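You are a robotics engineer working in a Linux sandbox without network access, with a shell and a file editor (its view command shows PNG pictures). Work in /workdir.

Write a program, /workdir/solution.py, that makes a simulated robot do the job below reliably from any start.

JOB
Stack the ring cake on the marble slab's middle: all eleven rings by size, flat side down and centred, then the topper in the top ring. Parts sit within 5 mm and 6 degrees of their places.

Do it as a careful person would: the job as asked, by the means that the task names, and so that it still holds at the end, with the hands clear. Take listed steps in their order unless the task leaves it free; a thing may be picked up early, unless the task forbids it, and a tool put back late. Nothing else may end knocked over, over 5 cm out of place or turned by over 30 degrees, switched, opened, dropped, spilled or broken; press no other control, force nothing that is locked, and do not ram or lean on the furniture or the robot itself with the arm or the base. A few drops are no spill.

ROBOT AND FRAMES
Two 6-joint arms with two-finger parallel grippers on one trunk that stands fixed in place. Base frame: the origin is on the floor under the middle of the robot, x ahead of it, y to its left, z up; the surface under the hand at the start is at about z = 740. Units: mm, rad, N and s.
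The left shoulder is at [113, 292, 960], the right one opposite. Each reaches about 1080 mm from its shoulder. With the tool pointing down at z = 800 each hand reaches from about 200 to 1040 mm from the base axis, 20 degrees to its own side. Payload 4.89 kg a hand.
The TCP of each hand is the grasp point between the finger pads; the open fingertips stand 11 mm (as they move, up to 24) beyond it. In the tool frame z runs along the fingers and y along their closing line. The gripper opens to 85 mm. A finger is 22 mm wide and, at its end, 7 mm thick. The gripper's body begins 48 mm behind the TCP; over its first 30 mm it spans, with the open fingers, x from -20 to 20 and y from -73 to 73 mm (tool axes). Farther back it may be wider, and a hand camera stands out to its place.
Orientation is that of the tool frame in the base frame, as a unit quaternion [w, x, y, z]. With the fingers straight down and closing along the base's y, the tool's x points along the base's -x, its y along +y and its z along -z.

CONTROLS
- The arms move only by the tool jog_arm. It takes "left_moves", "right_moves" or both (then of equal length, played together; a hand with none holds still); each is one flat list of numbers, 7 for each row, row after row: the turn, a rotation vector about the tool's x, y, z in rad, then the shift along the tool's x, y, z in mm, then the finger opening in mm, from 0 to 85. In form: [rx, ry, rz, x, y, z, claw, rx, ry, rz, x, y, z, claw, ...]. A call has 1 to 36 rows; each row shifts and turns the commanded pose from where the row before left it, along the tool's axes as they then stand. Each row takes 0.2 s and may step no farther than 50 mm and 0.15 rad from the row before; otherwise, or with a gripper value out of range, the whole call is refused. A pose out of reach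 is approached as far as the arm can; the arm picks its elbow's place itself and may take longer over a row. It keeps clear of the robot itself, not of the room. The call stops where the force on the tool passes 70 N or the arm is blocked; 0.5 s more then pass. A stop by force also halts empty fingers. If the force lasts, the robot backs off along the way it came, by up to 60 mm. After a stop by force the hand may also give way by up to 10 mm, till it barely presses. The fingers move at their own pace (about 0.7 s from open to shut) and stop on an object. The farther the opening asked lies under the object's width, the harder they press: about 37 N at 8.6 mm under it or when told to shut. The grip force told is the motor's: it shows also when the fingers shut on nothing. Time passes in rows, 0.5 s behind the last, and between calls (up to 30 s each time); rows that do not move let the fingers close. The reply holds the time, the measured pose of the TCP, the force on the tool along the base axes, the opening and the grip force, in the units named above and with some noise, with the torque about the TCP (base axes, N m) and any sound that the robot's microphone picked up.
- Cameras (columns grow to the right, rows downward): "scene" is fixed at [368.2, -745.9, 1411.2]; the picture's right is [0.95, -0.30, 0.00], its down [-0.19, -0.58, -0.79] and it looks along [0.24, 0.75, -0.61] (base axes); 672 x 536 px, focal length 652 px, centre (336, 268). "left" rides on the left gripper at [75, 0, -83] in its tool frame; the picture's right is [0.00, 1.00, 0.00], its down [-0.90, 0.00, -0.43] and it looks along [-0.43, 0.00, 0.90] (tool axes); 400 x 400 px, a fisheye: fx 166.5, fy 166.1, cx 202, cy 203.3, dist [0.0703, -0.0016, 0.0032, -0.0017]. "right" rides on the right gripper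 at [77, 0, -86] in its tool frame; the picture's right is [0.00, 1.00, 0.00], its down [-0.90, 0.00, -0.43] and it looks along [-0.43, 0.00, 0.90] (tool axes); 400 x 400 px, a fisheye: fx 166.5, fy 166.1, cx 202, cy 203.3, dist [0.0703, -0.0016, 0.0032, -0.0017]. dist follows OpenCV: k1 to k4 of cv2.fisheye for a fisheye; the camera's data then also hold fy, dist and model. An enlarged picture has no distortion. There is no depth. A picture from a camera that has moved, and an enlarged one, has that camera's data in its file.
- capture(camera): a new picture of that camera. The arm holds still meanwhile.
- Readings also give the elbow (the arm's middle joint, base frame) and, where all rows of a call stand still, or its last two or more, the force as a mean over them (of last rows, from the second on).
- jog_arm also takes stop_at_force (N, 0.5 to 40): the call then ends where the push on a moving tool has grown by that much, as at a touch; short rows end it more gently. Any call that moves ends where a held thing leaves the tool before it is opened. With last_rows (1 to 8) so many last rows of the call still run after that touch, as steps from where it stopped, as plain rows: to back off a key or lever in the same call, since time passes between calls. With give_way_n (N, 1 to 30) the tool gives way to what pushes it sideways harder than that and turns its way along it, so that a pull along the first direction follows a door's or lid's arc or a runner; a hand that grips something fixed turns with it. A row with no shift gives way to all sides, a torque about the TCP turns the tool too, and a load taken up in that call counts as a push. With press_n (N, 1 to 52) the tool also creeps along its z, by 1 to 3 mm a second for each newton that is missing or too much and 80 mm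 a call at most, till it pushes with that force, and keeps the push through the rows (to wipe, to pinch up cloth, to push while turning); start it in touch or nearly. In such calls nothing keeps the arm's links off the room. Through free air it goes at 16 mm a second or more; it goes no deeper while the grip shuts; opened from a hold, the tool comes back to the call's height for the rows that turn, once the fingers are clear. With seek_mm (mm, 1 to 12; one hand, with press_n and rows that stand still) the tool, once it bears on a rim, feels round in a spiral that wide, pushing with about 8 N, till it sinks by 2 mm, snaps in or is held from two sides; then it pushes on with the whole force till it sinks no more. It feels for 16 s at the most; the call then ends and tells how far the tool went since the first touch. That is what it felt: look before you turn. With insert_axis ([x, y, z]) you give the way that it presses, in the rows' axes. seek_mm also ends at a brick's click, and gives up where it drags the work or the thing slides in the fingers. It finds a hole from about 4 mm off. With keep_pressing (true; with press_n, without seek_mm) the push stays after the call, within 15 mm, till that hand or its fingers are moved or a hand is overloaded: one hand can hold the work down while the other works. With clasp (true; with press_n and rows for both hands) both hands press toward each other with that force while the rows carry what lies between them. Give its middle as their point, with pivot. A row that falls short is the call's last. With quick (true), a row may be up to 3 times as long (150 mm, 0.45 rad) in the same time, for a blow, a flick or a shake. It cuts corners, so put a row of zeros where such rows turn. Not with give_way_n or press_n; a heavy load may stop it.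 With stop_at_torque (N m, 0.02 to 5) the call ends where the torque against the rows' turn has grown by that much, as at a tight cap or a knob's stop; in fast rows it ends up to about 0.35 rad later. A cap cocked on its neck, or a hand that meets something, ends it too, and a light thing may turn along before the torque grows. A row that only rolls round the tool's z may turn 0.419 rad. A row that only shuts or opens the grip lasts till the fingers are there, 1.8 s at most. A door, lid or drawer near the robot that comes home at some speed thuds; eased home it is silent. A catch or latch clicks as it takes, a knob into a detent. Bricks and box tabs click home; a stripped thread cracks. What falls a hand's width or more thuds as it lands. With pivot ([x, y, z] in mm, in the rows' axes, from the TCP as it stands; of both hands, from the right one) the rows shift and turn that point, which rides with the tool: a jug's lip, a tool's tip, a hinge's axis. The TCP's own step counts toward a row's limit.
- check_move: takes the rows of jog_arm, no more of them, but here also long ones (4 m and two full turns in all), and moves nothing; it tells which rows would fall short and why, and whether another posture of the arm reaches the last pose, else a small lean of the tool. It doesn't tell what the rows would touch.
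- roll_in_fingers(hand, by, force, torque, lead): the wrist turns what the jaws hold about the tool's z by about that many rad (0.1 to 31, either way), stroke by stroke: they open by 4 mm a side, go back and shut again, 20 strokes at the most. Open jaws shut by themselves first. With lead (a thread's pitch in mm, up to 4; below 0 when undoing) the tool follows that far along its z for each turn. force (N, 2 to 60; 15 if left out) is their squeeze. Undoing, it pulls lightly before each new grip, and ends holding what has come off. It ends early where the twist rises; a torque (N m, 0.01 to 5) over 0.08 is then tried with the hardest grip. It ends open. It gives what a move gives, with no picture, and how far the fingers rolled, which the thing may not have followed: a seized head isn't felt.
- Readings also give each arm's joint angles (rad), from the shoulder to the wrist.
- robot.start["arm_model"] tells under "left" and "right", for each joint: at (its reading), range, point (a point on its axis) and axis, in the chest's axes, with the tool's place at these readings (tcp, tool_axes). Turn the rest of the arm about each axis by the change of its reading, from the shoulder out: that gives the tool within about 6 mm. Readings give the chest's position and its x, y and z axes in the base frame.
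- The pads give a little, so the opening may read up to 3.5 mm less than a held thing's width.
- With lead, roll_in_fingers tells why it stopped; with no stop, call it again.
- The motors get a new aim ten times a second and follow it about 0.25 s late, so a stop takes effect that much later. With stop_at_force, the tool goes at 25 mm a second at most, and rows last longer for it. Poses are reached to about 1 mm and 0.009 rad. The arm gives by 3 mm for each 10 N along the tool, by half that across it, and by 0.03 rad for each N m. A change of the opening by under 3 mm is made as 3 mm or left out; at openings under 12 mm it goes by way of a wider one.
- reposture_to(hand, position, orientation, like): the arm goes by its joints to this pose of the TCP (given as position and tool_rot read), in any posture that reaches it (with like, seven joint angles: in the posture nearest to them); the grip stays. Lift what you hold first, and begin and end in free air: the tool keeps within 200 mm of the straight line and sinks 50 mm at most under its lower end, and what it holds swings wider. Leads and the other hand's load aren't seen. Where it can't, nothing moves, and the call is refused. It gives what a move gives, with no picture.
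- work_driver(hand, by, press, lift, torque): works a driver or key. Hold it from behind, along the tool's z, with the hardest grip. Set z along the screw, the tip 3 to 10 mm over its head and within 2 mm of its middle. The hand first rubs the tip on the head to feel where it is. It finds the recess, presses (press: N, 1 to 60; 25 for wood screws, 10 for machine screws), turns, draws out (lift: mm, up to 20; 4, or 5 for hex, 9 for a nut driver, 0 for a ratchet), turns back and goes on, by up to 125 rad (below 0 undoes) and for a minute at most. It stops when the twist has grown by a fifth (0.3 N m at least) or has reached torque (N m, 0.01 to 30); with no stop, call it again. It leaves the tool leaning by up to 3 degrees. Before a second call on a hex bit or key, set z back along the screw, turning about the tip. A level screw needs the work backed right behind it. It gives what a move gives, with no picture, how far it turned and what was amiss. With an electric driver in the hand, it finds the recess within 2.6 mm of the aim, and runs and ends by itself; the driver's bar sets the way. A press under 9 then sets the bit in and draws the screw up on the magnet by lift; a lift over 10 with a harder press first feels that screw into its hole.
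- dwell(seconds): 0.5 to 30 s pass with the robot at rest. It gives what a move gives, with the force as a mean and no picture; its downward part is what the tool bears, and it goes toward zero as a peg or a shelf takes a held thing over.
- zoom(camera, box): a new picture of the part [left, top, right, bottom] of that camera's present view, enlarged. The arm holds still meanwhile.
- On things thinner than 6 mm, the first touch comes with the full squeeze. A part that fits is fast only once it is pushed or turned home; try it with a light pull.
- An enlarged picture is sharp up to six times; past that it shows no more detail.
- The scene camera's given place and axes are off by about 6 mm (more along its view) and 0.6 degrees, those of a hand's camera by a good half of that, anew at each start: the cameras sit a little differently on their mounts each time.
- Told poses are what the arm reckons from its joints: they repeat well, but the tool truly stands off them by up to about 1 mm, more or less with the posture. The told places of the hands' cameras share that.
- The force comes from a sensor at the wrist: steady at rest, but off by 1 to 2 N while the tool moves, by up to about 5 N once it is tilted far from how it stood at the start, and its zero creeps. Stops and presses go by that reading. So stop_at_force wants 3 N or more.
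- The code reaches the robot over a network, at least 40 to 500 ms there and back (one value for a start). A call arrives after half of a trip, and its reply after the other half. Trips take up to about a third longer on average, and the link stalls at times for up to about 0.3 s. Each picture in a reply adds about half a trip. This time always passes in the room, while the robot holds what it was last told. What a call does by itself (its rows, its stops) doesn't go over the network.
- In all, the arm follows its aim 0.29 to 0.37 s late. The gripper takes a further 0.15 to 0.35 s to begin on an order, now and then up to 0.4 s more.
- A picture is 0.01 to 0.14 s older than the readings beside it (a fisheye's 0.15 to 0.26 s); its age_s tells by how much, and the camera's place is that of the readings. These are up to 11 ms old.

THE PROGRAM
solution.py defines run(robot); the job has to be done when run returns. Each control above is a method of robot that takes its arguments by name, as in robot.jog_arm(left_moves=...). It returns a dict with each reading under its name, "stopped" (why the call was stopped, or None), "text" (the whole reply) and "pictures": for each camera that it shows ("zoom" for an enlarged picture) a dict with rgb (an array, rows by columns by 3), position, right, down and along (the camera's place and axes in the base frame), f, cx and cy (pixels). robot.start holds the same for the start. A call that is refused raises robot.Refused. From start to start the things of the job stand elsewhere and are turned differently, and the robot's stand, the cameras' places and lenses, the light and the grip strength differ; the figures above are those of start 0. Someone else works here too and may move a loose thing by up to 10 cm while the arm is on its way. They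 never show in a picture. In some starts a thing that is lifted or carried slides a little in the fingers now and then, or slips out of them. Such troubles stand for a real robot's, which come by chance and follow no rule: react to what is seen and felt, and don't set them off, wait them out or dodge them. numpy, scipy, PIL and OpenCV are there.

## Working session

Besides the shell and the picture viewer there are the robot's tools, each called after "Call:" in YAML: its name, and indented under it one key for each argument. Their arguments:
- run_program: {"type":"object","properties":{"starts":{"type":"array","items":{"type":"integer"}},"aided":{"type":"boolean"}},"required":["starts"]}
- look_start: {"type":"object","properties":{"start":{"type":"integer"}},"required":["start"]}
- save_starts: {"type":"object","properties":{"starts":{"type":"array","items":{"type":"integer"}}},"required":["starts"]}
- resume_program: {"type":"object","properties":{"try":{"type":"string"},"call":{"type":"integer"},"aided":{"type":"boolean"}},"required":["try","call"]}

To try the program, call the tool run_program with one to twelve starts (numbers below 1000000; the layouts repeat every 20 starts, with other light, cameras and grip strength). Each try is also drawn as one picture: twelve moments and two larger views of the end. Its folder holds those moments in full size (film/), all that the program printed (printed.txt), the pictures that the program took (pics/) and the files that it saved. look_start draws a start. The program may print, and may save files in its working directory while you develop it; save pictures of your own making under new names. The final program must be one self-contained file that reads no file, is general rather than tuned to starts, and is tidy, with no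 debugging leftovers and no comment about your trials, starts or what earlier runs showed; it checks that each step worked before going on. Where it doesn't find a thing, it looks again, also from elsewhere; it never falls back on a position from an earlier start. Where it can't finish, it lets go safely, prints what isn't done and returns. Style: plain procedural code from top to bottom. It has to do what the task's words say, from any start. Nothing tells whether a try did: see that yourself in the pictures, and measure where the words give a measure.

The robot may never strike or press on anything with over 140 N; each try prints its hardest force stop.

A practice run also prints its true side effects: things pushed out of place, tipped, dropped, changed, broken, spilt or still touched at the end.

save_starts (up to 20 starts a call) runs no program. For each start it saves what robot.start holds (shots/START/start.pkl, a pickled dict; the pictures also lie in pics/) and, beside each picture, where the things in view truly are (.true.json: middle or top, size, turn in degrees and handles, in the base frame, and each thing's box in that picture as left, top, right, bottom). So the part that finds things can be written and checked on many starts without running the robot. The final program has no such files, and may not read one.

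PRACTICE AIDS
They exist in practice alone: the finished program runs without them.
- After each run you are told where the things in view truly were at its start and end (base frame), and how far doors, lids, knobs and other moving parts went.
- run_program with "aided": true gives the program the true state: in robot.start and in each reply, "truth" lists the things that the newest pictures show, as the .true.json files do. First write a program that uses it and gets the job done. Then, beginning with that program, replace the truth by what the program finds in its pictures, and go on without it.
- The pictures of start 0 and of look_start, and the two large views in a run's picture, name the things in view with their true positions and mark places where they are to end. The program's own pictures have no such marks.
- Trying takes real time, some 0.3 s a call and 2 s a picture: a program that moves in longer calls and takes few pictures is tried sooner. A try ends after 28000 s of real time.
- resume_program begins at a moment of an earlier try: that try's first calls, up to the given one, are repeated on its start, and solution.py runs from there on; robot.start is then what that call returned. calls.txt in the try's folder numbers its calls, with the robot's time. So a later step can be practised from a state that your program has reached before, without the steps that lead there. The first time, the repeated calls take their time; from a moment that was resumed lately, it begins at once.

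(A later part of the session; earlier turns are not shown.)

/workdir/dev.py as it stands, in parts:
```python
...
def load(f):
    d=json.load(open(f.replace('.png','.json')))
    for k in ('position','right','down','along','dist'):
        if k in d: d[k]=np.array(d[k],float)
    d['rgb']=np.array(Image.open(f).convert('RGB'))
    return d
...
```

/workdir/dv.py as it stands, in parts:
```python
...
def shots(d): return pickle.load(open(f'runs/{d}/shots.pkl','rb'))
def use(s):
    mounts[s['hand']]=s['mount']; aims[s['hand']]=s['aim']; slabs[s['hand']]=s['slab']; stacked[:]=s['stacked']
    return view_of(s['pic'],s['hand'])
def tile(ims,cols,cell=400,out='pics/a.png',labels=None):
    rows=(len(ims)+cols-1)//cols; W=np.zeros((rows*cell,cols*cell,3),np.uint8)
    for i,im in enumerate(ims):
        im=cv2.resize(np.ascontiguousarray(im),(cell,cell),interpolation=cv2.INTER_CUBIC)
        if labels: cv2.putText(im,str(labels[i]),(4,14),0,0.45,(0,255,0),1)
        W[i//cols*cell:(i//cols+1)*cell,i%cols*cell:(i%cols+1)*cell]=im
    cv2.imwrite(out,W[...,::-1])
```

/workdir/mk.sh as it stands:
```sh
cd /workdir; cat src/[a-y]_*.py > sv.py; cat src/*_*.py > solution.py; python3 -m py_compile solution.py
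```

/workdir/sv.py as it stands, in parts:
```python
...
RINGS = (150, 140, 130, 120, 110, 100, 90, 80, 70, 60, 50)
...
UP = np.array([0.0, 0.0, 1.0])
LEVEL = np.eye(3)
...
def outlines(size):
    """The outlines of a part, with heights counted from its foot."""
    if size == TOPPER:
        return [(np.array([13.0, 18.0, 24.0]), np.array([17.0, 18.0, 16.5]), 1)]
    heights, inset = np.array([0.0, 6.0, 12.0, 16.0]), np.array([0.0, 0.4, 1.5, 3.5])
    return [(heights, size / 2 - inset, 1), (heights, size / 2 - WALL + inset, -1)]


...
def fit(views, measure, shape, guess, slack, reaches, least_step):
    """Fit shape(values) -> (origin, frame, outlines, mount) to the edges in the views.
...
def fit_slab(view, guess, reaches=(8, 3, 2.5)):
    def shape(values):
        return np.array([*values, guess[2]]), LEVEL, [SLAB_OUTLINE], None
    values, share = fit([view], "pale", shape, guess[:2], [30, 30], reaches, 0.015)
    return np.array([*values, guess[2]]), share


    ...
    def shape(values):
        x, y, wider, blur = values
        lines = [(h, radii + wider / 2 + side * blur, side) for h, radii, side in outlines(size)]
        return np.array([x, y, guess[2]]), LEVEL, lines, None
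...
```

```bash
cd /workdir && cat src/d_job.py src/z_dev.py; cat dv.py; cat probe10.py
```

```text
# ---------------------------------------------------------------- finding things

def find_slab(robot, hand):
    """Look for the slab from several places. Returns the middle of its top, or None."""
    for spot in ((600, 0), (750, 0), (450, 0), (600, 200), (600, -200)):
        view = look_down(robot, hand, spot, max(1080, stack_top() + 220))
        score, x, y = circles(view, "pale", SLAB_TOP, [(SLAB_RADIUS, 1)], 0.05)[0]
        log('  find_slab', score, x, y)
        if score > 0.42:
            return np.array([x, y, SLAB_TOP])
    return None


def calibrate(robot, hand):
    """Find the slab, and from three views of its edge how the camera sits on the hand."""
    make_room(robot, hand)
    for _ in range(3):
        middle = find_slab(robot, hand)
        if middle is None:
            continue
        views = [look_down(robot, hand, middle, height, half, yaw)
                 for height, half, yaw in ((960, 95, 1.3), (1080, 75, 0.0), (960, 95, -1.3))]

        def shape(values):
            return np.array([*values[6:], SLAB_TOP]), LEVEL, [SLAB_OUTLINE], values[:6]
        values, share = fit(views, "pale", shape, [0] * 6 + [*middle[:2]],
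                            [8] * 3 + [0.012] * 3 + [30] * 2, (25, 10, 4, 2.5), 0.015)
        log(hand, 'calib', values[:3], 1000 * values[3:6], 'share', share, err('marble', values[6:]))
        if share > 0.85:
            mounts[hand], slabs[hand] = values[:6], np.array([*values[6:], SLAB_TOP])
            return True
    return False


def view_stack(robot, hand):
    """Look straight down on the slab and note anew where it is. Returns the view, or None."""
    middle = slabs[hand]
    for _ in range(3):
        view = look_down(robot, hand, middle, 1130 + (stack_top() - SLAB_TOP) / 4, 55)
        seen, share = fit_slab(view, middle)
        log('  view_stack', seen - slabs[hand], share, err('marble', seen))
        if share > 0.4 and np.linalg.norm(seen - middle) < 8:
            shift = seen - slabs[hand]
            for each in SIDE if np.linalg.norm(shift) > 4 else [hand]:
                slabs[each] = slabs[each] + shift
            return view
        middle = find_slab(robot, hand)
        if middle is None:
            return None
    return None


def is_on_stack(hand, spot):
    return bool(stacked) and np.linalg.norm(spot[:2] - slabs[hand][:2]) < 60


def sightings(view, size):
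    """Where a survey view seems to show this part, the likeliest place first."""
    found = []
    for score, x, y in candidates(view, size):
        if score > 0.3:
            foot, wider, share = fit_part(view, size, (x, y, SHEET_FLOOR))
            if size == TOPPER:
                found.append((score, np.array([x, y, SHEET_FLOOR])))
            elif abs(wider) < 6 and share > 0.4:
                found.append((share - abs(wider) / 20, foot))
    return [foot for _, foot in sorted(found, key=lambda item: -item[0])
            if not is_on_stack(view["hand"], foot)]


def hand_for(spot):
    return "left" if spot[1] > slabs["left"][1] else "right"


def survey(robot, hand, ahead=40, aside=290):
    make_room(robot, hand)
    spot = slabs[hand][:2] + (ahead, SIDE[hand] * aside)
    surveys[hand] = look_down(robot, hand, spot, 1080)


def inspect(robot, size, spot):
    """Look at a part from straight above. Returns the hand, its foot and the view, or None."""
    hand = hand_for(spot)
    make_room(robot, hand)
    view = look_down(robot, hand, spot, 960, 80)
    foot, wider, share = fit_part(view, size, spot)
    log('  inspect', size, hand, foot, 'wider %.1f share %.2f' % (wider, share), err(size, foot))
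    if share > 0.72 and (size == TOPPER or abs(wider) < 3.5):
        return hand, foot, view
    return None


def locate(robot, size, last_seen):
    """Find a loose part: where it was seen last, then by looking around anew."""
    spots = [spot for view in surveys.values() for spot in sightings(view, size)[:2]]
    for spot in spots if last_seen is None else [last_seen]:
        found = inspect(robot, size, spot)
        if found:
            return found
    for ahead, aside in ((40, 290), (0, 130), (-120, 250), (150, 400)):
        for hand in SIDE:
            survey(robot, hand, ahead, aside)
            for spot in sightings(surveys[hand], size)[:2]:
                found = inspect(robot, size, spot)
                if found:
                    return found
    return None


# ---------------------------------------------------------------- gripping

def grip_for(size):
    """How far from the part's axis the TCP goes, the opening before and the opening to hold."""
    if size == TOPPER:
        return 0.0, 50.0, 34.0
    if size <= 70:
        return 0.0, size + 14.0, size * 0.77
    hole = size / 2 - WALL
    width = size / 2 - np.sqrt(hole ** 2 - 11 ** 2)
    return size / 2 - width / 2, width + 9, 12.0 if size > 100 else 12.5


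def axes_along(direction):
    """Fingers down and closing along this direction, with the camera on the robot's side."""
    return pointing_down(np.arctan2(direction[1], direction[0]) % np.pi - np.pi / 2)


def free_direction(view, size, foot, tried):
    """The untried direction from the part's axis in which the fingers have the clearest floor."""
    hand = view["hand"]
    offset, opening, _ = grip_for(size)
    angles = np.radians(np.arange(0, 360, 5))
    outward = np.stack([np.cos(angles), np.sin(angles), 0 * angles], 1)
    across = np.cross(UP, outward)
    depth, side = (grid.ravel() for grid in np.meshgrid(np.arange(0, 27, 2), np.arange(-18, 19, 3)))
    weight = np.tile(np.where((depth < 17) & (np.abs(side) < 14), 1.0, 0.3), 2)
    along = np.concatenate([offset + opening / 2 + depth, offset - opening / 2 - depth])
    points = foot + along[:, None] * outward[:, None] + np.tile(side, 2)[:, None] * across[:, None]
    eye, axes = camera_pose(view)
    clutter = 0
    for measure, scale in (("warm", 0.1), ("light", 1.0)):
        seen = sample(view, measure, (points - eye) @ axes)
        clutter += np.nan_to_num(np.minimum(np.abs(seen - np.nanmedian(seen)) / scale, 1), nan=0.3)
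    cost = clutter @ weight / weight.sum() + 0.02 * SIDE[hand] * outward[:, 1]
    for direction in tried:
        cost += outward @ direction > np.cos(0.13)
    return outward[cost.argmin()]


def let_go(robot, hand, size, position):
    """Lower the hand gently to this position, open it and draw it up."""
    legs = [leg(position + 7 * UP, step=11), leg(position, step=3.5), leg(),
            leg(opening=grip_for(size)[1]), leg(), leg(position + 50 * UP, step=12)]
    return move(robot, hand, legs)


def pick(robot, hand, size, foot, outward):
    """Take a part up. Returns where its foot then lies in the tool's frame, or None."""
    offset, opening, closed = grip_for(size)
    axes = axes_along(outward)
    spot = foot + offset * outward
    on_stack = foot[2] >= SLAB_TOP
    height = 43 if size == TOPPER else RING_HEIGHT
    hover = spot + (height + 12 + tip_reach(opening)) * UP
    if move(robot, hand, way_to(hand, hover, axes, opening) + pause(3)):
        return None
    if not on_stack:
        seen, wider, share = fit_part(snap(robot, hand, tag='last'), size, foot, (6, 3, 2))
        log('  last', 'dir %.0f' % np.degrees(np.arctan2(outward[1], outward[0])), phase(size, outward), seen - foot, 'wider %.1f share %.2f' % (wider, share), err(size, seen))
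        if share < 0.3 or np.linalg.norm(seen - foot) > 4:
            return None
    floor = foot[2]
    if size == TOPPER or on_stack:
        position = spot + (34 if size == TOPPER else 2 + tip_reach(closed)) * UP
        if move(robot, hand, [leg(position, step=5)], stop_at_force=5):
            return None
    else:
        move(robot, hand, [leg(spot + (RING_HEIGHT + 3 + tip_reach(opening)) * UP)])
        floor = touch_down(robot, hand, RING_HEIGHT + 12)
        log('  floor', floor, readings[hand + '_ft_force'])
        if floor is None or floor > foot[2] + 2.5:
            return None
        position = np.array([*spot[:2], floor + 0.4 + tip_reach(closed)])
    stopped = move(robot, hand, [leg(position), leg(opening=opening - 6), leg(opening=closed),
                                 leg(position + 4 * UP), leg(position + 35 * UP, step=10)] + pause(2))
    log('  lifted', stopped, wf(hand))
    if stopped or not is_holding(hand):
        return None
    held = axes.T @ (np.array([*foot[:2], floor]) - position)
    view = snap(robot, hand, tag='held')
    log('  held', inhand(hand, size), 'expected', held)
    if offset and not on_stack and fit_droop(view, size, held)[0] > 0.14:
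        let_go(robot, hand, size, position + 1.5 * UP)
        return None
    return held


# ---------------------------------------------------------------- stacking

def seat_for(hand, size):
    """Where the foot of the next part belongs."""
    return slabs[hand] + (RING_HEIGHT * len(stacked) - (PEG if size == TOPPER else 0)) * UP


def carry(robot, hand, size, held):
    """Bring a held part over its seat. Returns the hand's position that seats it, or None."""
    for _ in range(3):
        position, axes, _ = aims[hand]
        goal = seat_for(hand, size) - axes @ held + INJECT(size)
        above = goal + 30 * UP
        back = (position - above) * (1, 1, 0)
        beside = above + back * min(1, (SLAB_RADIUS + size / 2) / max(np.linalg.norm(back), 1))
        clear = max(position[2], SHEET_FLOOR + 60 + held[2])
        stopped = move(robot, hand, [leg([*position[:2], clear], step=15),
                                     leg([*beside[:2], max(clear, above[2])], step=25),
                                     leg(above, step=20)] + pause(3))
        view = snap(robot, hand, tag='over')
        log('  over', stopped, wf(hand), inhand(hand, size), off(size))
        if stopped or not is_holding(hand):
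            return None
        seen, share = fit_slab(view, slabs[hand], (5, 3, 2.5))
        log('  slab check', seen - slabs[hand], share)
        if share > 0.2 and np.linalg.norm(seen - slabs[hand]) < 4:
            return goal
        if view_stack(robot, hand) is None:
            return None
    return None


def nudge(robot, hand, size, foot, seat):
    """Slide the top ring onto its seat with the pad of one finger."""
    offset, opening, _ = grip_for(size)
    outward = (foot - seat) / np.linalg.norm(foot - seat)
    level = (4 + tip_reach(opening)) * UP
    start = foot + offset * outward + level
    end = seat + (0.99 * size - opening) / 2 * outward + level
    move(robot, hand, way_to(hand, start + 20 * UP, axes_along(outward), opening) + pause(1))
    if not move(robot, hand, [leg(start, step=4)], stop_at_force=4):
        move(robot, hand, [leg(end, step=2), leg(), leg(end + 3 * outward)])
    log('  nudged', readings['stopped'], readings[hand + '_ft_force'])
    move(robot, hand, [leg(aims[hand][0] + 40 * UP, step=12)])


def centre(robot, hand, size):
    """Check the ring just set down and slide it home. Returns its foot, or None if it isn't there."""
    for attempt in range(5):
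        view = view_stack(robot, hand)
        if view is None:
            return None
        seat = seat_for(hand, size)
        foot, share = fit_hole(view, size, seat)
        miss = np.linalg.norm(foot - seat)
        log('  centre', foot - seat, 'share', share, off(size))
        if share < 0.4:
            return None
        if miss < 2.2 or miss > 8 or attempt == 4:
            return foot
        nudge(robot, hand, size, foot, seat)


def add_part(robot, size):
    """Put one part on the stack, trying again whenever a step fails. Returns whether it sits."""
    tried, foot = [], None
    for _ in range(8):
        if foot is not None and foot[2] >= SLAB_TOP:
            outward = (foot - seat_for(hand, size)) / np.linalg.norm(foot - seat_for(hand, size))
        else:
            found = locate(robot, size, foot)
            if not found:
                return False
            hand, foot, view = found
            outward = free_direction(view, size, foot, tried)
            tried.append(outward)
        held = pick(robot, hand, size, foot, outward)
        goal = None if held is None else carry(robot, hand, size, held)
        if goal is None:
            snap(robot, hand, tag='lost'); log('  FAILED', TRUTH.get(size))
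            move(robot, hand, [leg(opening=grip_for(size)[1])])
            continue
        if size == TOPPER:
            log('  topper in', move(robot, hand, [leg(goal + 14 * UP, step=5), leg(goal + UP, step=1.5)], stop_at_force=4), aims[hand][0] - goal, readings[hand + '_ft_force'])
            snap(robot, hand, tag='in'); log(off(size))
            move(robot, hand, [leg(opening=50), leg(), leg(goal + 60 * UP, step=10)])
            stacked.append(size)
            view_stack(robot, hand); log('  result', off(size), off(50))
            return True
        let_go(robot, hand, size, goal + 1.5 * UP)
        foot = centre(robot, hand, size)
        if foot is not None and np.linalg.norm(foot - seat_for(hand, size)) < 3.5:
            stacked.append(size)
            return True
    return False


def run(robot):
    readings.update(robot.start)
    for hand in SIDE:
        aims[hand] = (*measured_pose(hand), 85.0)
        mounts[hand] = np.zeros(6)
    for hand in ("right", "left"):
        if not calibrate(robot, hand):
            return
        survey(robot, hand)
    for size in RINGS + (TOPPER,):
        log('==', size)
        if not add_part(robot, size):
            break
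    for hand in SIDE:
        park(robot, hand)


# ================================================================ development only
import pickle
np.set_printoptions(precision=1, suppress=True, linewidth=200)
LOG = open('log.txt', 'w'); TRUTH = {}; SHOTS = []
def log(*a): print(*[('%.2f' % v if isinstance(v, float) else v) for v in a], file=LOG, flush=True)
def learn(reply):
    for t in reply.get('truth', []):
        if t['name'] == 'cake ring': TRUTH[int(np.ceil(max(t['size'][:2]) / 10 - 0.15) * 10)] = t
        elif t['name'].startswith('choc'): TRUTH[TOPPER] = t
        else: TRUTH[t['name'].split()[0]] = t
def err(size, foot):
    return 'err %s' % (foot[:2] - TRUTH[size]['centre'][:2]) if size in TRUTH else ''
def phase(size, u):
    return 'ph %.0f' % ((np.degrees(np.arctan2(u[1], u[0])) - TRUTH[size]['yaw'] + 11.25) % 22.5 - 11.25) if size in TRUTH else ''
def wf(h): return 'w%s F%s' % (readings[h + '_gripper_width'], readings[h + '_finger_force'])
def inhand(h, size):
    if size not in TRUTH: return ''
    t = TRUTH[size]; p, R, _ = aims[h]
    return 'true %s tilt %s size %s' % (R.T @ (t['centre'] - p), t['tilt'], t['size'])
def off(size):
    if size not in TRUTH: return ''
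    t = TRUTH[size]
    return 'off %s z %s tilt %s' % (np.subtract(t['centre'][:2], TRUTH['marble']['centre'][:2]), t['foot_top_z'], t['tilt'])
class Spy:
    def __init__(self, robot): self.robot = robot
    def __getattr__(self, name):
        thing = getattr(self.robot, name)
        if name not in ('capture', 'zoom'): return thing
        def call(**kw):
            reply = thing(**kw); learn(reply); return reply
        return call
_snap = snap
def snap(robot, hand, half=None, tag=''):
    import inspect as I
    view = _snap(robot, hand, half)
    SHOTS.append(dict(tag=tag or '/'.join(f.function for f in I.stack()[1:3]), hand=hand, pic={k: v for k, v in view.items() if k not in ('warm', 'pale', 'cocoa', 'light')},
                      aim=aims[hand], pose=measured_pose(hand), mount=mounts[hand], slab=slabs.get(hand), stacked=list(stacked), truth=dict(TRUTH),
                      w=readings[hand + '_gripper_width'], F=readings[hand + '_finger_force']))
    return view
_run = run
def run(robot):
    learn(robot.start)
    try: _run(Spy(robot))
    finally:
        log('clock', readings['clock'], 'pictures', len(SHOTS))
        pickle.dump(SHOTS, open('shots.pkl', 'wb'))
RNG = np.random.default_rng(1)
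def INJECT(size): return np.zeros(3)
import pickle,numpy as np,cv2
import sv
from sv import *
np.set_printoptions(precision=1,suppress=True,linewidth=200)
def shots(d): return pickle.load(open(f'runs/{d}/shots.pkl','rb'))
def use(s):
    mounts[s['hand']]=s['mount']; aims[s['hand']]=s['aim']; slabs[s['hand']]=s['slab']; stacked[:]=s['stacked']
    return view_of(s['pic'],s['hand'])
def tile(ims,cols,cell=400,out='pics/a.png',labels=None):
    rows=(len(ims)+cols-1)//cols; W=np.zeros((rows*cell,cols*cell,3),np.uint8)
    for i,im in enumerate(ims):
        im=cv2.resize(np.ascontiguousarray(im),(cell,cell),interpolation=cv2.INTER_CUBIC)
        if labels: cv2.putText(im,str(labels[i]),(4,14),0,0.45,(0,255,0),1)
        W[i//cols*cell:(i//cols+1)*cell,i%cols*cell:(i%cols+1)*cell]=im
    cv2.imwrite(out,W[...,::-1])
def strain(view, size, guess):
    def shape(v):
        lines = [(h, r + s * v[5], s) for h, r, s in outlines(size)]
        return np.array([v[0], v[1], 744]), np.array([[v[2] + v[3], v[4], 0], [v[4], v[2] - v[3], 0], [0, 0, 1]]), lines, None
    v, sh = fit([view], 'warm', shape, [*guess[:2], 1, 0, 0, 0], [30, 30, .2, .2, .2, 2], (9, 6, 3, 2), 0.03)
    return 200 * v[3:5]
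rng = np.random.default_rng()
def trial(robot, hand, d, extra, s0):
    t = TRUTH[d]; foot = np.array([*t['centre'][:2], 744.])
    if t['tilt'] > 1: return None
    a = rng.uniform(0, np.pi); u = np.array([np.cos(a), np.sin(a), 0])
    ph = abs((np.degrees(a) - t['yaw'] + 11.25) % 22.5 - 11.25)
    g0 = 2 * (np.sqrt((d / 2 - 16) ** 2 - 121) - 7); pre = max(0, g0 - 13); cmd = min(85, g0 + extra)
    move(robot, hand, [leg(foot + (40 + tip_reach(pre)) * UP, axes_along(u), pre, 50), leg(), leg()])
    snap(robot, hand)
    if np.linalg.norm(TRUTH[d]['centre'][:2] - foot[:2]) > 2: return strain(look_down(robot, hand, TRUTH[d]['centre'], 960, 80), d, TRUTH[d]['centre'])
    move(robot, hand, [leg(foot + (20 + tip_reach(pre)) * UP, step=12)])
    floor = touch_down(robot, hand, 26)
    p0 = np.array([*foot[:2], floor + 0.5 + tip_reach(pre)]); p = np.array([*foot[:2], floor + 0.5 + tip_reach(g0 - 4)])
    st = move(robot, hand, [leg(p0), leg(opening=g0 - 4), leg(p), leg(), leg(opening=cmd), leg(p + 4 * UP), leg(p + 35 * UP, step=10), leg(), leg()])
    o = '%d cmd %+.0f ph %.0f fl %.1f:' % (d, cmd - g0, ph, floor)
    def rd():
        snap(robot, hand, tag='held'); t = TRUTH[d]
        return ' w%+.1f/%.0f tilt %d %s' % (readings[hand + '_gripper_width'] - g0, readings[hand + '_finger_force'], t['tilt'], (aims[hand][1].T @ (t['centre'] - aims[hand][0]) - [0, 0, p[2] - floor - 8]).round().astype(int))
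    o += rd() + (' STOP' if st else '')
    if TRUTH[d]['centre'][2] > 757:
        q = p + 35 * UP
        st = move(robot, hand, [leg(q + (-25, 0, 0), step=25), leg(q + (25, 0, 0), step=25), leg(q + (0, 25, 0), step=25), leg(q + (0, -25, 0), step=25), leg(q, step=25), leg(q + 75 * UP, step=25), leg(q, step=25)] + pause(15))
        o += ' |' + rd() + (' STOP' if st else '')
    t = TRUTH[d]
    if t['centre'][2] > 757:
        move(robot, hand, [leg(p0 + 8 * UP, step=11), leg(p0 + 1.5 * UP, step=3.3), leg(), leg(opening=pre), leg(), leg(p + 50 * UP, step=12)])
    else: o += ' LOST'; move(robot, hand, [leg(opening=pre)])
    v = look_down(robot, hand, foot, 960, 80); t = TRUTH[d]; s = strain(v, d, t['centre'])
    log(o, 'moved %.0f' % np.linalg.norm(t['centre'][:2] - foot[:2]), 'dent %.1f' % np.linalg.norm(s - s0))
    SHOTS[:] = [x for x in SHOTS if x['tag'] == 'held']
    return s
def run(robot):
    learn(robot.start); robot = Spy(robot); readings.update(robot.start)
    for hand in SIDE:
        aims[hand] = (*measured_pose(hand), 85.0); mounts[hand] = np.zeros(6)
    for hand, ds in (('right', (120, 110, 90)), ('left', (130, 100, 80, 70))):
        make_room(robot, hand); look_down(robot, hand, (680, SIDE[hand] * 290), 1080)
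        for d in ds:
            s = strain(look_down(robot, hand, TRUTH[d]['centre'], 960, 80), d, TRUTH[d]['centre'])
            for extra in EXTRAS:
                s = trial(robot, hand, d, extra, s)
                if s is None: break
    pickle.dump(SHOTS, open('shots.pkl', 'wb'))
EXTRAS = (2, 5, 8, 12)
```

```bash
cd /workdir && ls runs | tail -30 && cat runs/031*/log.txt | head -70
```

```text
017_start10
017_start12
017_start19
017_start4
017_start8
018_start1
019_start1
019_start2
019_start3
019_start5
020_start6
021_start7
022_start1
023_start1
023_start3
023_start9
024_start2
024_start3
025_start11
025_start2
025_start4
026_start2
026_start4
027_start2
028_start2
029_start2
029_start4
030_start2
031_start2
031_start4
120 cmd +2 ph 5 fl 743.5: w+2.0/0 tilt 0 [ 0  0 35] LOST moved 0 dent 0.0
120 cmd +5 ph 11 fl 743.6: w+6.0/0 tilt 0 [0 0 0] | w+6.0/0 tilt 0 [0 0 0] moved 0 dent 0.1
120 cmd +8 ph 4 fl 743.4: w+8.5/0 tilt 0 [ 0 -1 -1] | w+8.5/0 tilt 0 [ 0 -1  0] moved 1 dent 0.1
120 cmd +12 ph 2 fl 743.4: w+11.3/0 tilt 0 [-1  0 34] LOST moved 1 dent 0.1
110 cmd +2 ph 5 fl 743.4: w+2.4/0 tilt 0 [-1 -1 34] LOST moved 1 dent 0.0
110 cmd +5 ph 11 fl 743.5: w+4.9/0 tilt 0 [ 1 -1 34] LOST moved 1 dent 0.1
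110 cmd +8 ph 8 fl 743.3: w+8.3/0 tilt 0 [-1  1 34] LOST moved 1 dent 0.1
110 cmd +12 ph 11 fl 743.3: w+12.0/0 tilt 0 [ 0  0 34] LOST moved 0 dent 0.1
90 cmd +2 ph 9 fl 743.5: w+2.2/0 tilt 0 [-1  0  1] | w+2.2/0 tilt 0 [-1  0  1] moved 0 dent 0.1
90 cmd +5 ph 7 fl 743.5: w+5.6/0 tilt 0 [0 0 0] | w+5.6/0 tilt 0 [0 0 0] moved 0 dent 0.1
90 cmd +8 ph 1 fl 743.4: w+8.7/0 tilt 0 [ 0  0 -1] | w+8.7/0 tilt 0 [-1 -1 -1] moved 1 dent 0.1
90 cmd +12 ph 4 fl 743.6: w+13.0/0 tilt 0 [0 0 1] | w+11.8/0 tilt 0 [-2  2 35] LOST moved 3 dent 0.1
130 cmd +2 ph 5 fl 744.0: w+2.2/0 tilt 0 [ 1  0 35] LOST moved 1 dent 0.0
130 cmd +4 ph 6 fl 744.3: w+3.7/0 tilt 0 [ 0  1 35] LOST moved 1 dent 0.1
130 cmd +4 ph 11 fl 744.1: w+3.7/0 tilt 0 [ 0  1 35] LOST moved 1 dent 0.0
130 cmd +4 ph 11 fl 743.9: w+3.7/0 tilt 0 [ 0  0 35] LOST moved 0 dent 0.0
100 cmd +2 ph 1 fl 744.2: w+2.4/0 tilt 0 [0 0 2] | w+2.4/0 tilt 0 [0 0 2] moved 0 dent 0.2
100 cmd +5 ph 8 fl 744.2: w+4.9/0 tilt 0 [-1  1 35] LOST moved 1 dent 0.1
100 cmd +8 ph 2 fl 744.0: w+7.7/0 tilt 0 [-1  0  1] | w+7.7/0 tilt 0 [-1  0  1] moved 1 dent 0.1
100 cmd +12 ph 6 fl 744.2: w+11.4/0 tilt 0 [-1  0 35] LOST moved 1 dent 0.1
80 cmd +2 ph 11 fl 743.8: w+1.7/0 tilt 0 [0 0 1] | w+1.7/0 tilt 0 [-1  1  1] moved 1 dent 0.3
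80 cmd +5 ph 4 fl 744.0: w+5.4/0 tilt 0 [0 0 1] | w+5.4/0 tilt 0 [-1  1  1] moved 0 dent 0.1
80 cmd +8 ph 4 fl 743.8: w+8.5/0 tilt 0 [0 1 0] | w+8.5/0 tilt 0 [0 0 0] moved 0 dent 0.5
80 cmd +12 ph 7 fl 743.8: w+9.4/0 tilt 0 [1 0 1] | w+9.4/0 tilt 0 [0 0 1] moved 0 dent 0.2
70 cmd +2 ph 1 fl 743.6: w+1.3/0 tilt 0 [0 0 1] | w+1.3/0 tilt 0 [0 0 1] moved 0 dent 0.1
70 cmd +5 ph 10 fl 743.7: w+5.0/0 tilt 0 [0 1 0] | w+5.0/0 tilt 0 [0 1 0] moved 0 dent 0.0
70 cmd +8 ph 6 fl 743.7: w+8.7/0 tilt 0 [1 1 1] | w+8.7/0 tilt 0 [0 0 0] moved 0 dent 0.1
70 cmd +12 ph 7 fl 743.6: w+11.5/0 tilt 0 [0 1 1] | w+11.5/0 tilt 0 [0 1 0] moved 0 dent 0.1
120 cmd +2 ph 9 fl 744.5: w+1.9/0 tilt 0 [ 0 -1 36] LOST moved 1 dent 0.1
120 cmd +5 ph 5 fl 744.3: w+5.2/0 tilt 0 [ 0 -1 35] LOST moved 1 dent 0.2
120 cmd +8 ph 2 fl 744.4: w+8.8/0 tilt 1 [ 0  1 -1] | w+8.8/0 tilt 1 [ 0  0 -1] moved 1 dent 0.1
120 cmd +12 ph 8 fl 744.5: w+10.0/0 tilt 0 [ 0  0 36] LOST moved 0 dent 0.1
110 cmd +2 ph 10 fl 744.5: w+1.5/0 tilt 0 [0 0 1] | w+1.5/0 tilt 0 [ 0 -1  1] moved 0 dent 0.0
110 cmd +5 ph 6 fl 744.5: w+5.2/0 tilt 0 [0 0 1] | w+5.2/0 tilt 0 [-1  0  0] moved 1 dent 0.1
110 cmd +8 ph 2 fl 744.2: w+8.9/0 tilt 0 [ 0 -1  0] | w+8.9/0 tilt 0 [ 0 -1  0] moved 1 dent 0.1
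110 cmd +12 ph 2 fl 744.4: w+13.5/0 tilt 2 [ 0  0 -2] | w+12.1/0 tilt 0 [-22   0  35] LOST moved 22 dent 0.1
90 cmd +2 ph 9 fl 744.5: w+1.9/0 tilt 0 [0 0 2] | w+1.9/0 tilt 0 [0 0 2] moved 0 dent 0.1
90 cmd +5 ph 11 fl 744.2: w+5.2/0 tilt 0 [0 1 0] | w+5.2/0 tilt 0 [0 0 1] moved 1 dent 0.1
90 cmd +8 ph 2 fl 744.4: w+8.6/0 tilt 0 [0 0 1] | w+8.6/0 tilt 0 [ 0 -1  1] moved 0 dent 0.1
90 cmd +12 ph 7 fl 744.5: w+13.2/0 tilt 0 [0 0 1] | w+13.2/0 tilt 0 [0 0 1] moved 0 dent 0.2
130 cmd +2 ph 3 fl 744.2: w+1.8/0 tilt 0 [ 0  0 35] LOST moved 0 dent 0.0
130 cmd +4 ph 0 fl 744.1: w+3.6/0 tilt 0 [ 0  0 35] LOST moved 0 dent 0.0
130 cmd +4 ph 5 fl 744.2: w+3.6/0 tilt 0 [-1  0 35] LOST moved 1 dent 0.0
130 cmd +4 ph 4 fl 744.0: w+3.6/0 tilt 0 [ 0  0 35] LOST moved 0 dent 0.0
100 cmd +2 ph 8 fl 744.1: w+2.1/0 tilt 0 [-1 -1  1] | w+2.1/0 tilt 0 [-1 -1  0] moved 1 dent 0.1
100 cmd +5 ph 9 fl 743.9: w+4.9/0 tilt 0 [ 0  0 35] LOST moved 0 dent 0.1
100 cmd +8 ph 9 fl 744.1: w+8.8/0 tilt 0 [0 1 0] | w+8.8/0 tilt 0 [-1 -1  0] moved 1 dent 0.1
100 cmd +12 ph 8 fl 743.8: w+13.4/0 tilt 0 [ 0 -1 -1] | w+13.4/0 tilt 0 [ 0  0 -1] moved 0 dent 0.1
80 cmd +2 ph 10 fl 743.8: w+1.7/0 tilt 0 [0 0 0] | w+1.7/0 tilt 0 [0 0 0] moved 0 dent 0.2
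80 cmd +5 ph 7 fl 744.1: w+5.8/0 tilt 0 [1 0 0] | w+5.8/0 tilt 0 [0 0 0] moved 0 dent 0.2
80 cmd +8 ph 0 fl 744.0: w+8.6/0 tilt 0 [ 1 -1  1] | w+8.6/0 tilt 0 [0 0 1] moved 1 dent 0.2
80 cmd +12 ph 0 fl 743.8: w+13.4/0 tilt 1 [ 1 -1  0] | w+13.4/0 tilt 1 [ 0  0 -1] moved 1 dent 0.1
70 cmd +2 ph 4 fl 743.6: w+1.4/0 tilt 0 [-1 -1 35] LOST moved 1 dent 0.2
70 cmd +5 ph 11 fl 743.6: w+5.1/0 tilt 0 [-1  0 35] LOST moved 1 dent 0.3
70 cmd +8 ph 6 fl 743.7: w+8.3/0 tilt 0 [0 0 1] | w+8.3/0 tilt 0 [1 0 1] moved 0 dent 0.0
70 cmd +12 ph 2 fl 743.7: w+11.8/0 tilt 0 [0 0 0] | w+11.8/0 tilt 0 [0 0 0] moved 0 dent 0.1
```

View /workdir/start0/pics/000_scene.png

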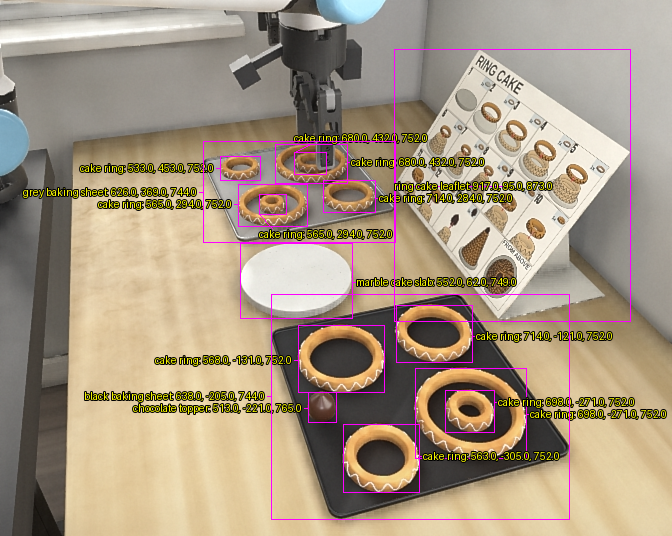

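```bash
cd /workdir && sh mk.sh && cat > t10.py <<'E'
from dv import *
S=shots('024_start2')
V=[s for s in S if 'view_stack' in s['tag']]
print(len(V),[ (len(s['stacked']), s['pic']['rgb'].shape) for s in V])
V=V[-9:]
ims=[]
for s in V:
    im=s['pic']['rgb']; h=im.shape[0]; c=h//2; r=h//4
    ims.append(im[c-r:c+r,c-r:c+r])
tile(ims,3,400,labels=[len(s['stacked']) for s in V])
E
python3 t10.py
```

```text
14 [(0, (400, 400, 3)), (1, (400, 400, 3)), (2, (400, 400, 3)), (3, (400, 400, 3)), (4, (400, 400, 3)), (5, (400, 400, 3)), (6, (400, 400, 3)), (7, (400, 400, 3)), (8, (400, 400, 3)), (9, (400, 400, 3)), (10, (400, 400, 3)), (10, (400, 400, 3)), (10, (400, 400, 3)), (12, (400, 400, 3))]
```

View /workdir/pics/a.png

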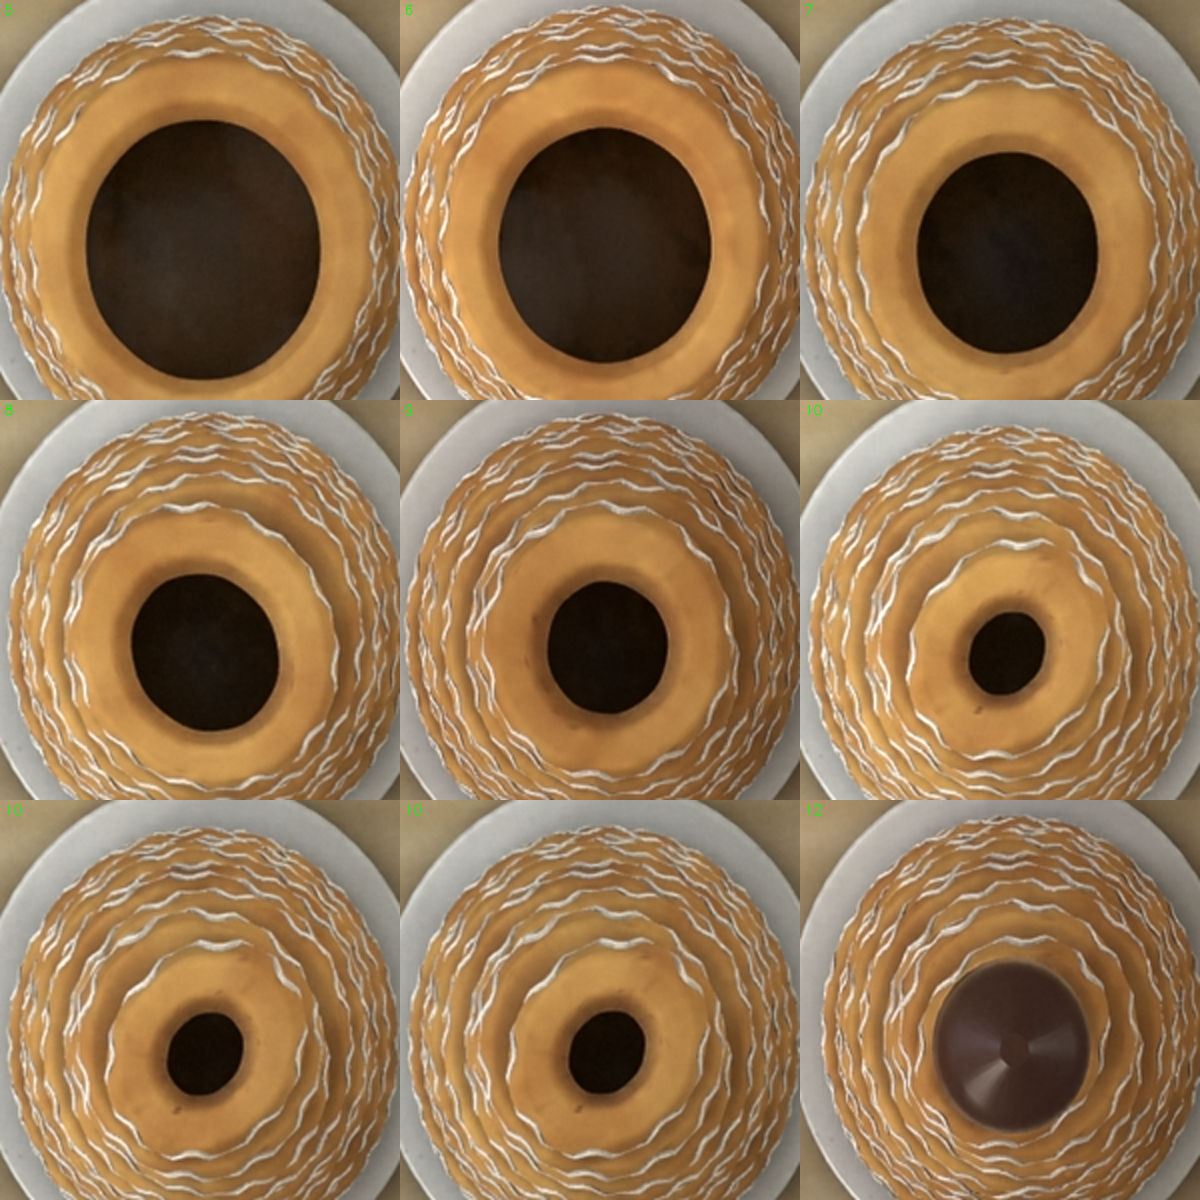

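```bash
cd /workdir && cat > t10.py <<'E'
from dv import *
S=shots('024_start2')
V=[s for s in S if 'view_stack' in s['tag']]
def fh(view,size,guess,measure,step):
    heights, radii, side = outlines(size)[1]
    def shape(values):
        return np.array([*values[:2], guess[2]]), LEVEL, [(heights, radii + values[2], side)], None
    return fit([view], measure, shape, [*guess[:2], 0], [30, 30, 1], (min(14, radii[0] - 2), 6, 3, 2), step)
for s in V[:-1]:
    v=use(s); size=RINGS[len(s['stacked'])]
    rgb=cv2.GaussianBlur(np.asarray(v['rgb'],np.float32),(0,0),0.7); v['amber']=(rgb[...,0]-rgb[...,2])/255
    sl,sh=fit_slab(v,s['slab']); seat=sl+16*len(s['stacked'])*UP
    t=s['truth']; tr=np.subtract(t[size]['centre'][:2],t['marble']['centre'][:2])
    o=[]
    for m,st in (('warm',.03),('amber',.05)):
        val,share=fh(v,size,seat,m,st); o.append('%s %s %.1f %.2f'%(m,val[:2]-seat[:2],val[2],share))
    print(size,tr,*o,sep=' | ')
E
python3 t10.py
```

```text
150 | [2. 1.] | warm [1.2 0.6] 1.2 1.00 | amber [1.2 0.5] 1.4 1.00
140 | [ 0. -1.] | warm [ 0.  -1.7] 0.9 1.00 | amber [ 0.1 -1.7] 1.3 1.00
130 | [0. 1.] | warm [-0.7  0.9] 0.6 1.00 | amber [-0.7  0.8] 1.2 1.00
120 | [-1.  0.] | warm [-1.6 -1. ] 0.3 1.00 | amber [-1.5 -0.7] 1.2 1.00
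110 | [-1. -1.] | warm [-1.7 -1.3] 0.0 1.00 | amber [-1.6 -0.9] 1.2 1.00
100 | [0. 1.] | warm [-0.8  0.2] -0.4 0.98 | amber [-0.8  0.2] 1.1 1.00
90 | [-1. -1.] | warm [-0.5 -1.7] -0.4 0.96 | amber [-0.6 -1.3] 1.2 1.00
80 | [1. 2.] | warm [0.2 1.5] -0.6 0.99 | amber [0.1 1.5] 1.1 1.00
70 | [2. 0.] | warm [ 1.3 -0.6] -1.6 0.96 | amber [ 1.4 -0.7] -0.0 1.00
60 | [-1.  0.] | warm [-0.8 -0.4] -0.6 0.80 | amber [-0.9 -0.2] 1.1 1.00
50 | [0. 1.] | warm [-2.1 -0.7] -0.7 0.71 | amber [-1.   0.4] 0.1 1.00
50 | [0. 1.] | warm [-1.  0.] -1.6 0.75 | amber [-1.   0.5] 0.1 1.00
50 | [0. 1.] | warm [-1.1  0.1] -1.6 0.82 | amber [-1.   0.4] 0.1 1.00
```

```bash
cd /workdir && cat > t11.py <<'E'
from dv import *
S=shots('031_start2')
print(len(S))
idx=[0,1,4,5,6,7,10,11,18,19,26,27,34,35,len(S)-2,len(S)-1]
idx=[i for i in idx if i<len(S)]
def near(s):
    p=s['aim'][0]; d=min((k for k in s['truth'] if isinstance(k,int)),key=lambda k:np.linalg.norm(np.subtract(s['truth'][k]['centre'][:2],p[:2])))
    return d,s['truth'][d]['centre'][2]
tile([S[i]['pic']['rgb'] for i in idx],4,330,labels=[near(S[i]) for i in idx])
E
python3 t11.py && cp pics/a.png pics/b.png
```

```text
44
```

View /workdir/pics/b.png

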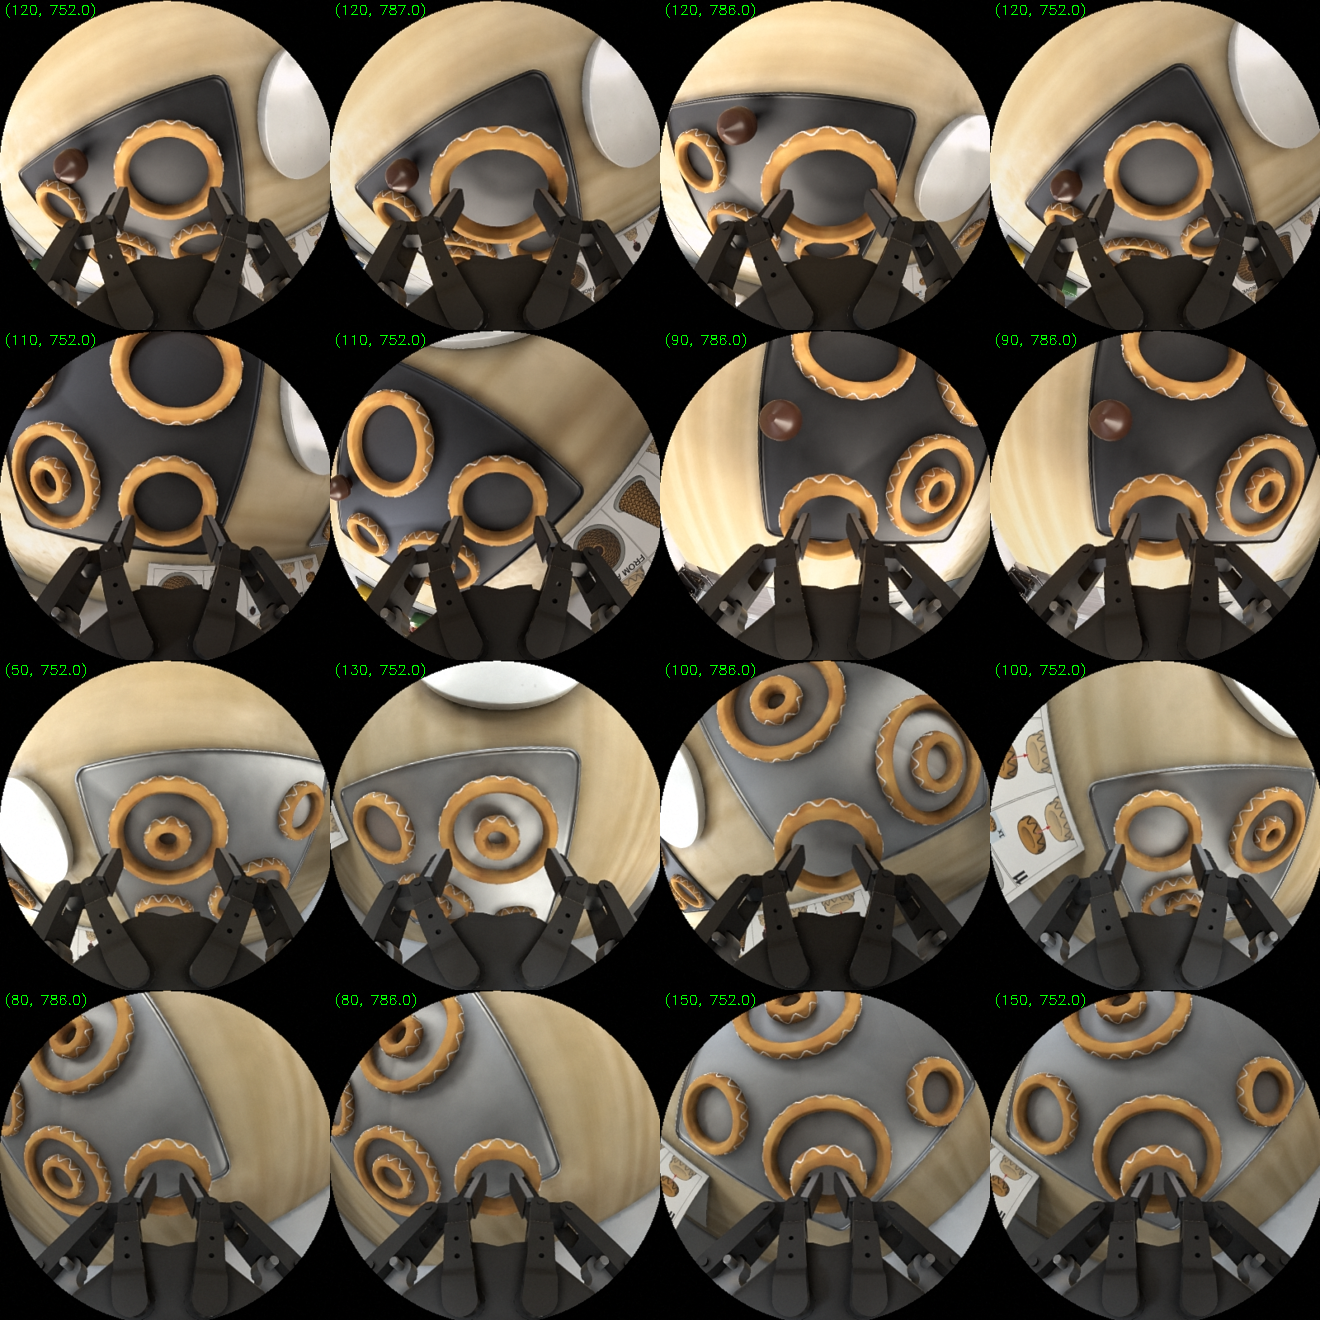

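```bash
cd /workdir && cat > t12.py <<'E'
import json,cv2,numpy as np
im=cv2.imread('shots/0/pics/000_scene.png') 
j=json.load(open('start0/pics/000_scene.json')); print(j)
P=np.array(j['position']);R=np.array([j['right'],j['down'],j['along']])
s=6; x0,y0=200,0
c=cv2.resize(im[y0:y0+190,x0:x0+190],None,fx=s,fy=s,interpolation=cv2.INTER_CUBIC)
T=np.array([618.9,504.9,1005.9])
for dx in range(-150,151,25):
    for dz in range(0,201,25):
        q=R@(T+(dx,0,dz)-P); u=(j['cx']+j['f']*q[0]/q[2]-x0)*s; v=(j['cy']+j['f']*q[1]/q[2]-y0)*s
        cv2.circle(c,(int(u),int(v)),3,(0,0,255) if dx and dz%100 else (0,255,0),-1)
cv2.imwrite('pics/a.png',c)
E
python3 t12.py
```

```text
{'position': [368.2, -745.9, 1411.2], 'right': [0.9532, -0.3024, 0.0], 'down': [-0.1851, -0.5835, -0.7907], 'along': [0.2391, 0.7537, -0.6122], 'f': 652.1, 'cx': 336.0, 'cy': 268.0, 'age_s': 0.052}
```

View /workdir/pics/a.png

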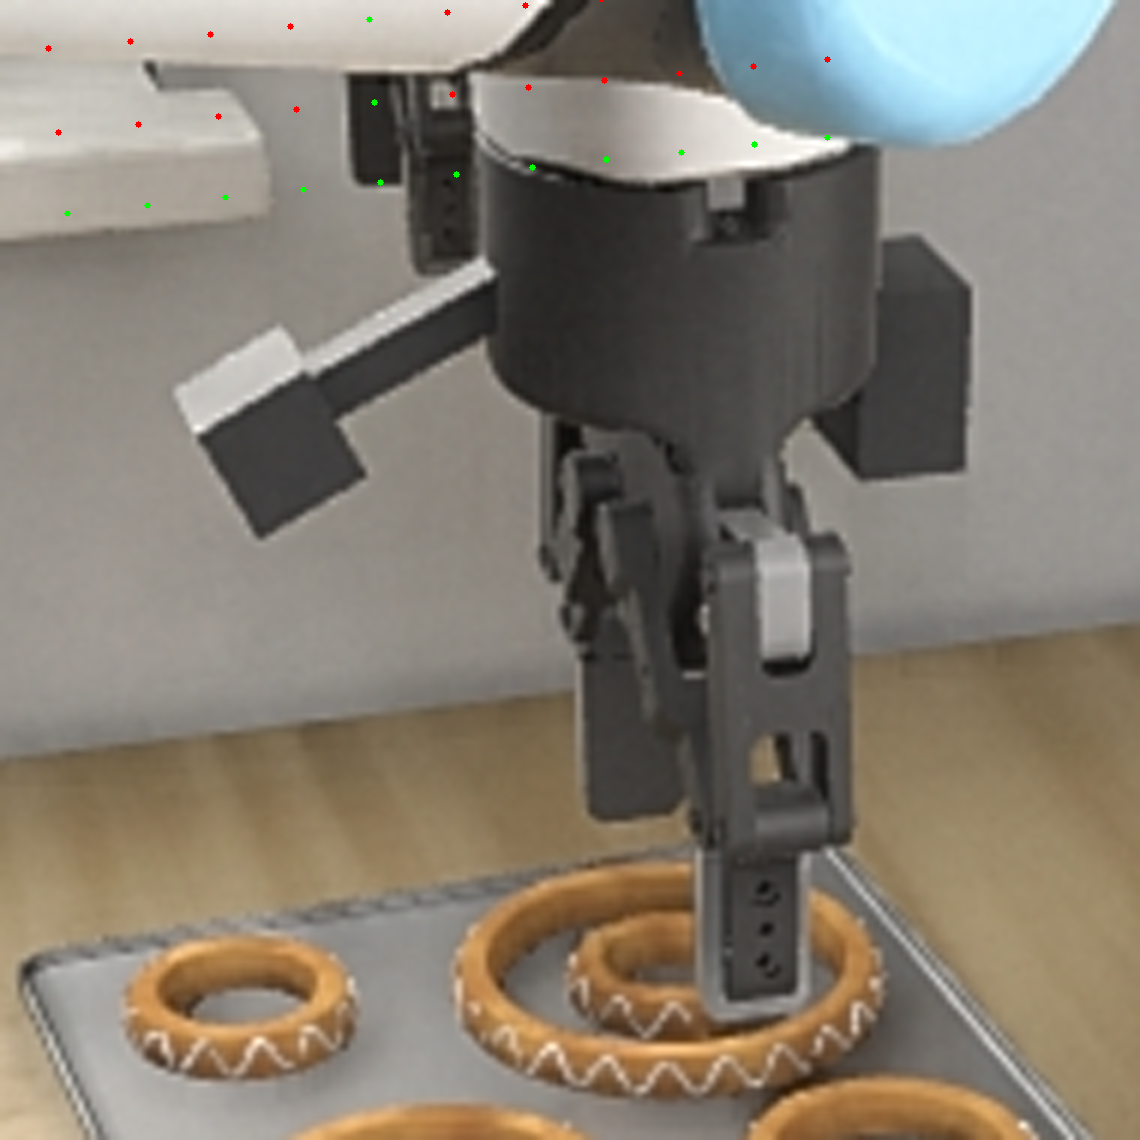

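```bash
cd /workdir && sed -e 's/leg(opening=g0 - 4), leg(p), leg(), leg(opening=cmd), leg(p + 4 \* UP)/leg(opening=cmd), leg(), leg(p, step=3), leg(), leg(p + 4 * UP)/' -e 's/floor + 0.5 + tip_reach(g0 - 4)\])/floor + 0.5 + tip_reach(cmd)])/' -e 's/^EXTRAS.*/EXTRAS = (4, 8, 8, 12)/' probe10.py > probe11.py && diff probe10.py probe11.py; sh mk.sh; cat probe11.py >> solution.py
```

```text
19,20c19,20
<     p0 = np.array([*foot[:2], floor + 0.5 + tip_reach(pre)]); p = np.array([*foot[:2], floor + 0.5 + tip_reach(g0 - 4)])
<     st = move(robot, hand, [leg(p0), leg(opening=g0 - 4), leg(p), leg(), leg(opening=cmd), leg(p + 4 * UP), leg(p + 35 * UP, step=10), leg(), leg()])
---
>     p0 = np.array([*foot[:2], floor + 0.5 + tip_reach(pre)]); p = np.array([*foot[:2], floor + 0.5 + tip_reach(cmd)])
>     st = move(robot, hand, [leg(p0), leg(opening=cmd), leg(), leg(p, step=3), leg(), leg(p + 4 * UP), leg(p + 35 * UP, step=10), leg(), leg()])
50c50
< EXTRAS = (2, 5, 8, 12)
---
> EXTRAS = (4, 8, 8, 12)
```

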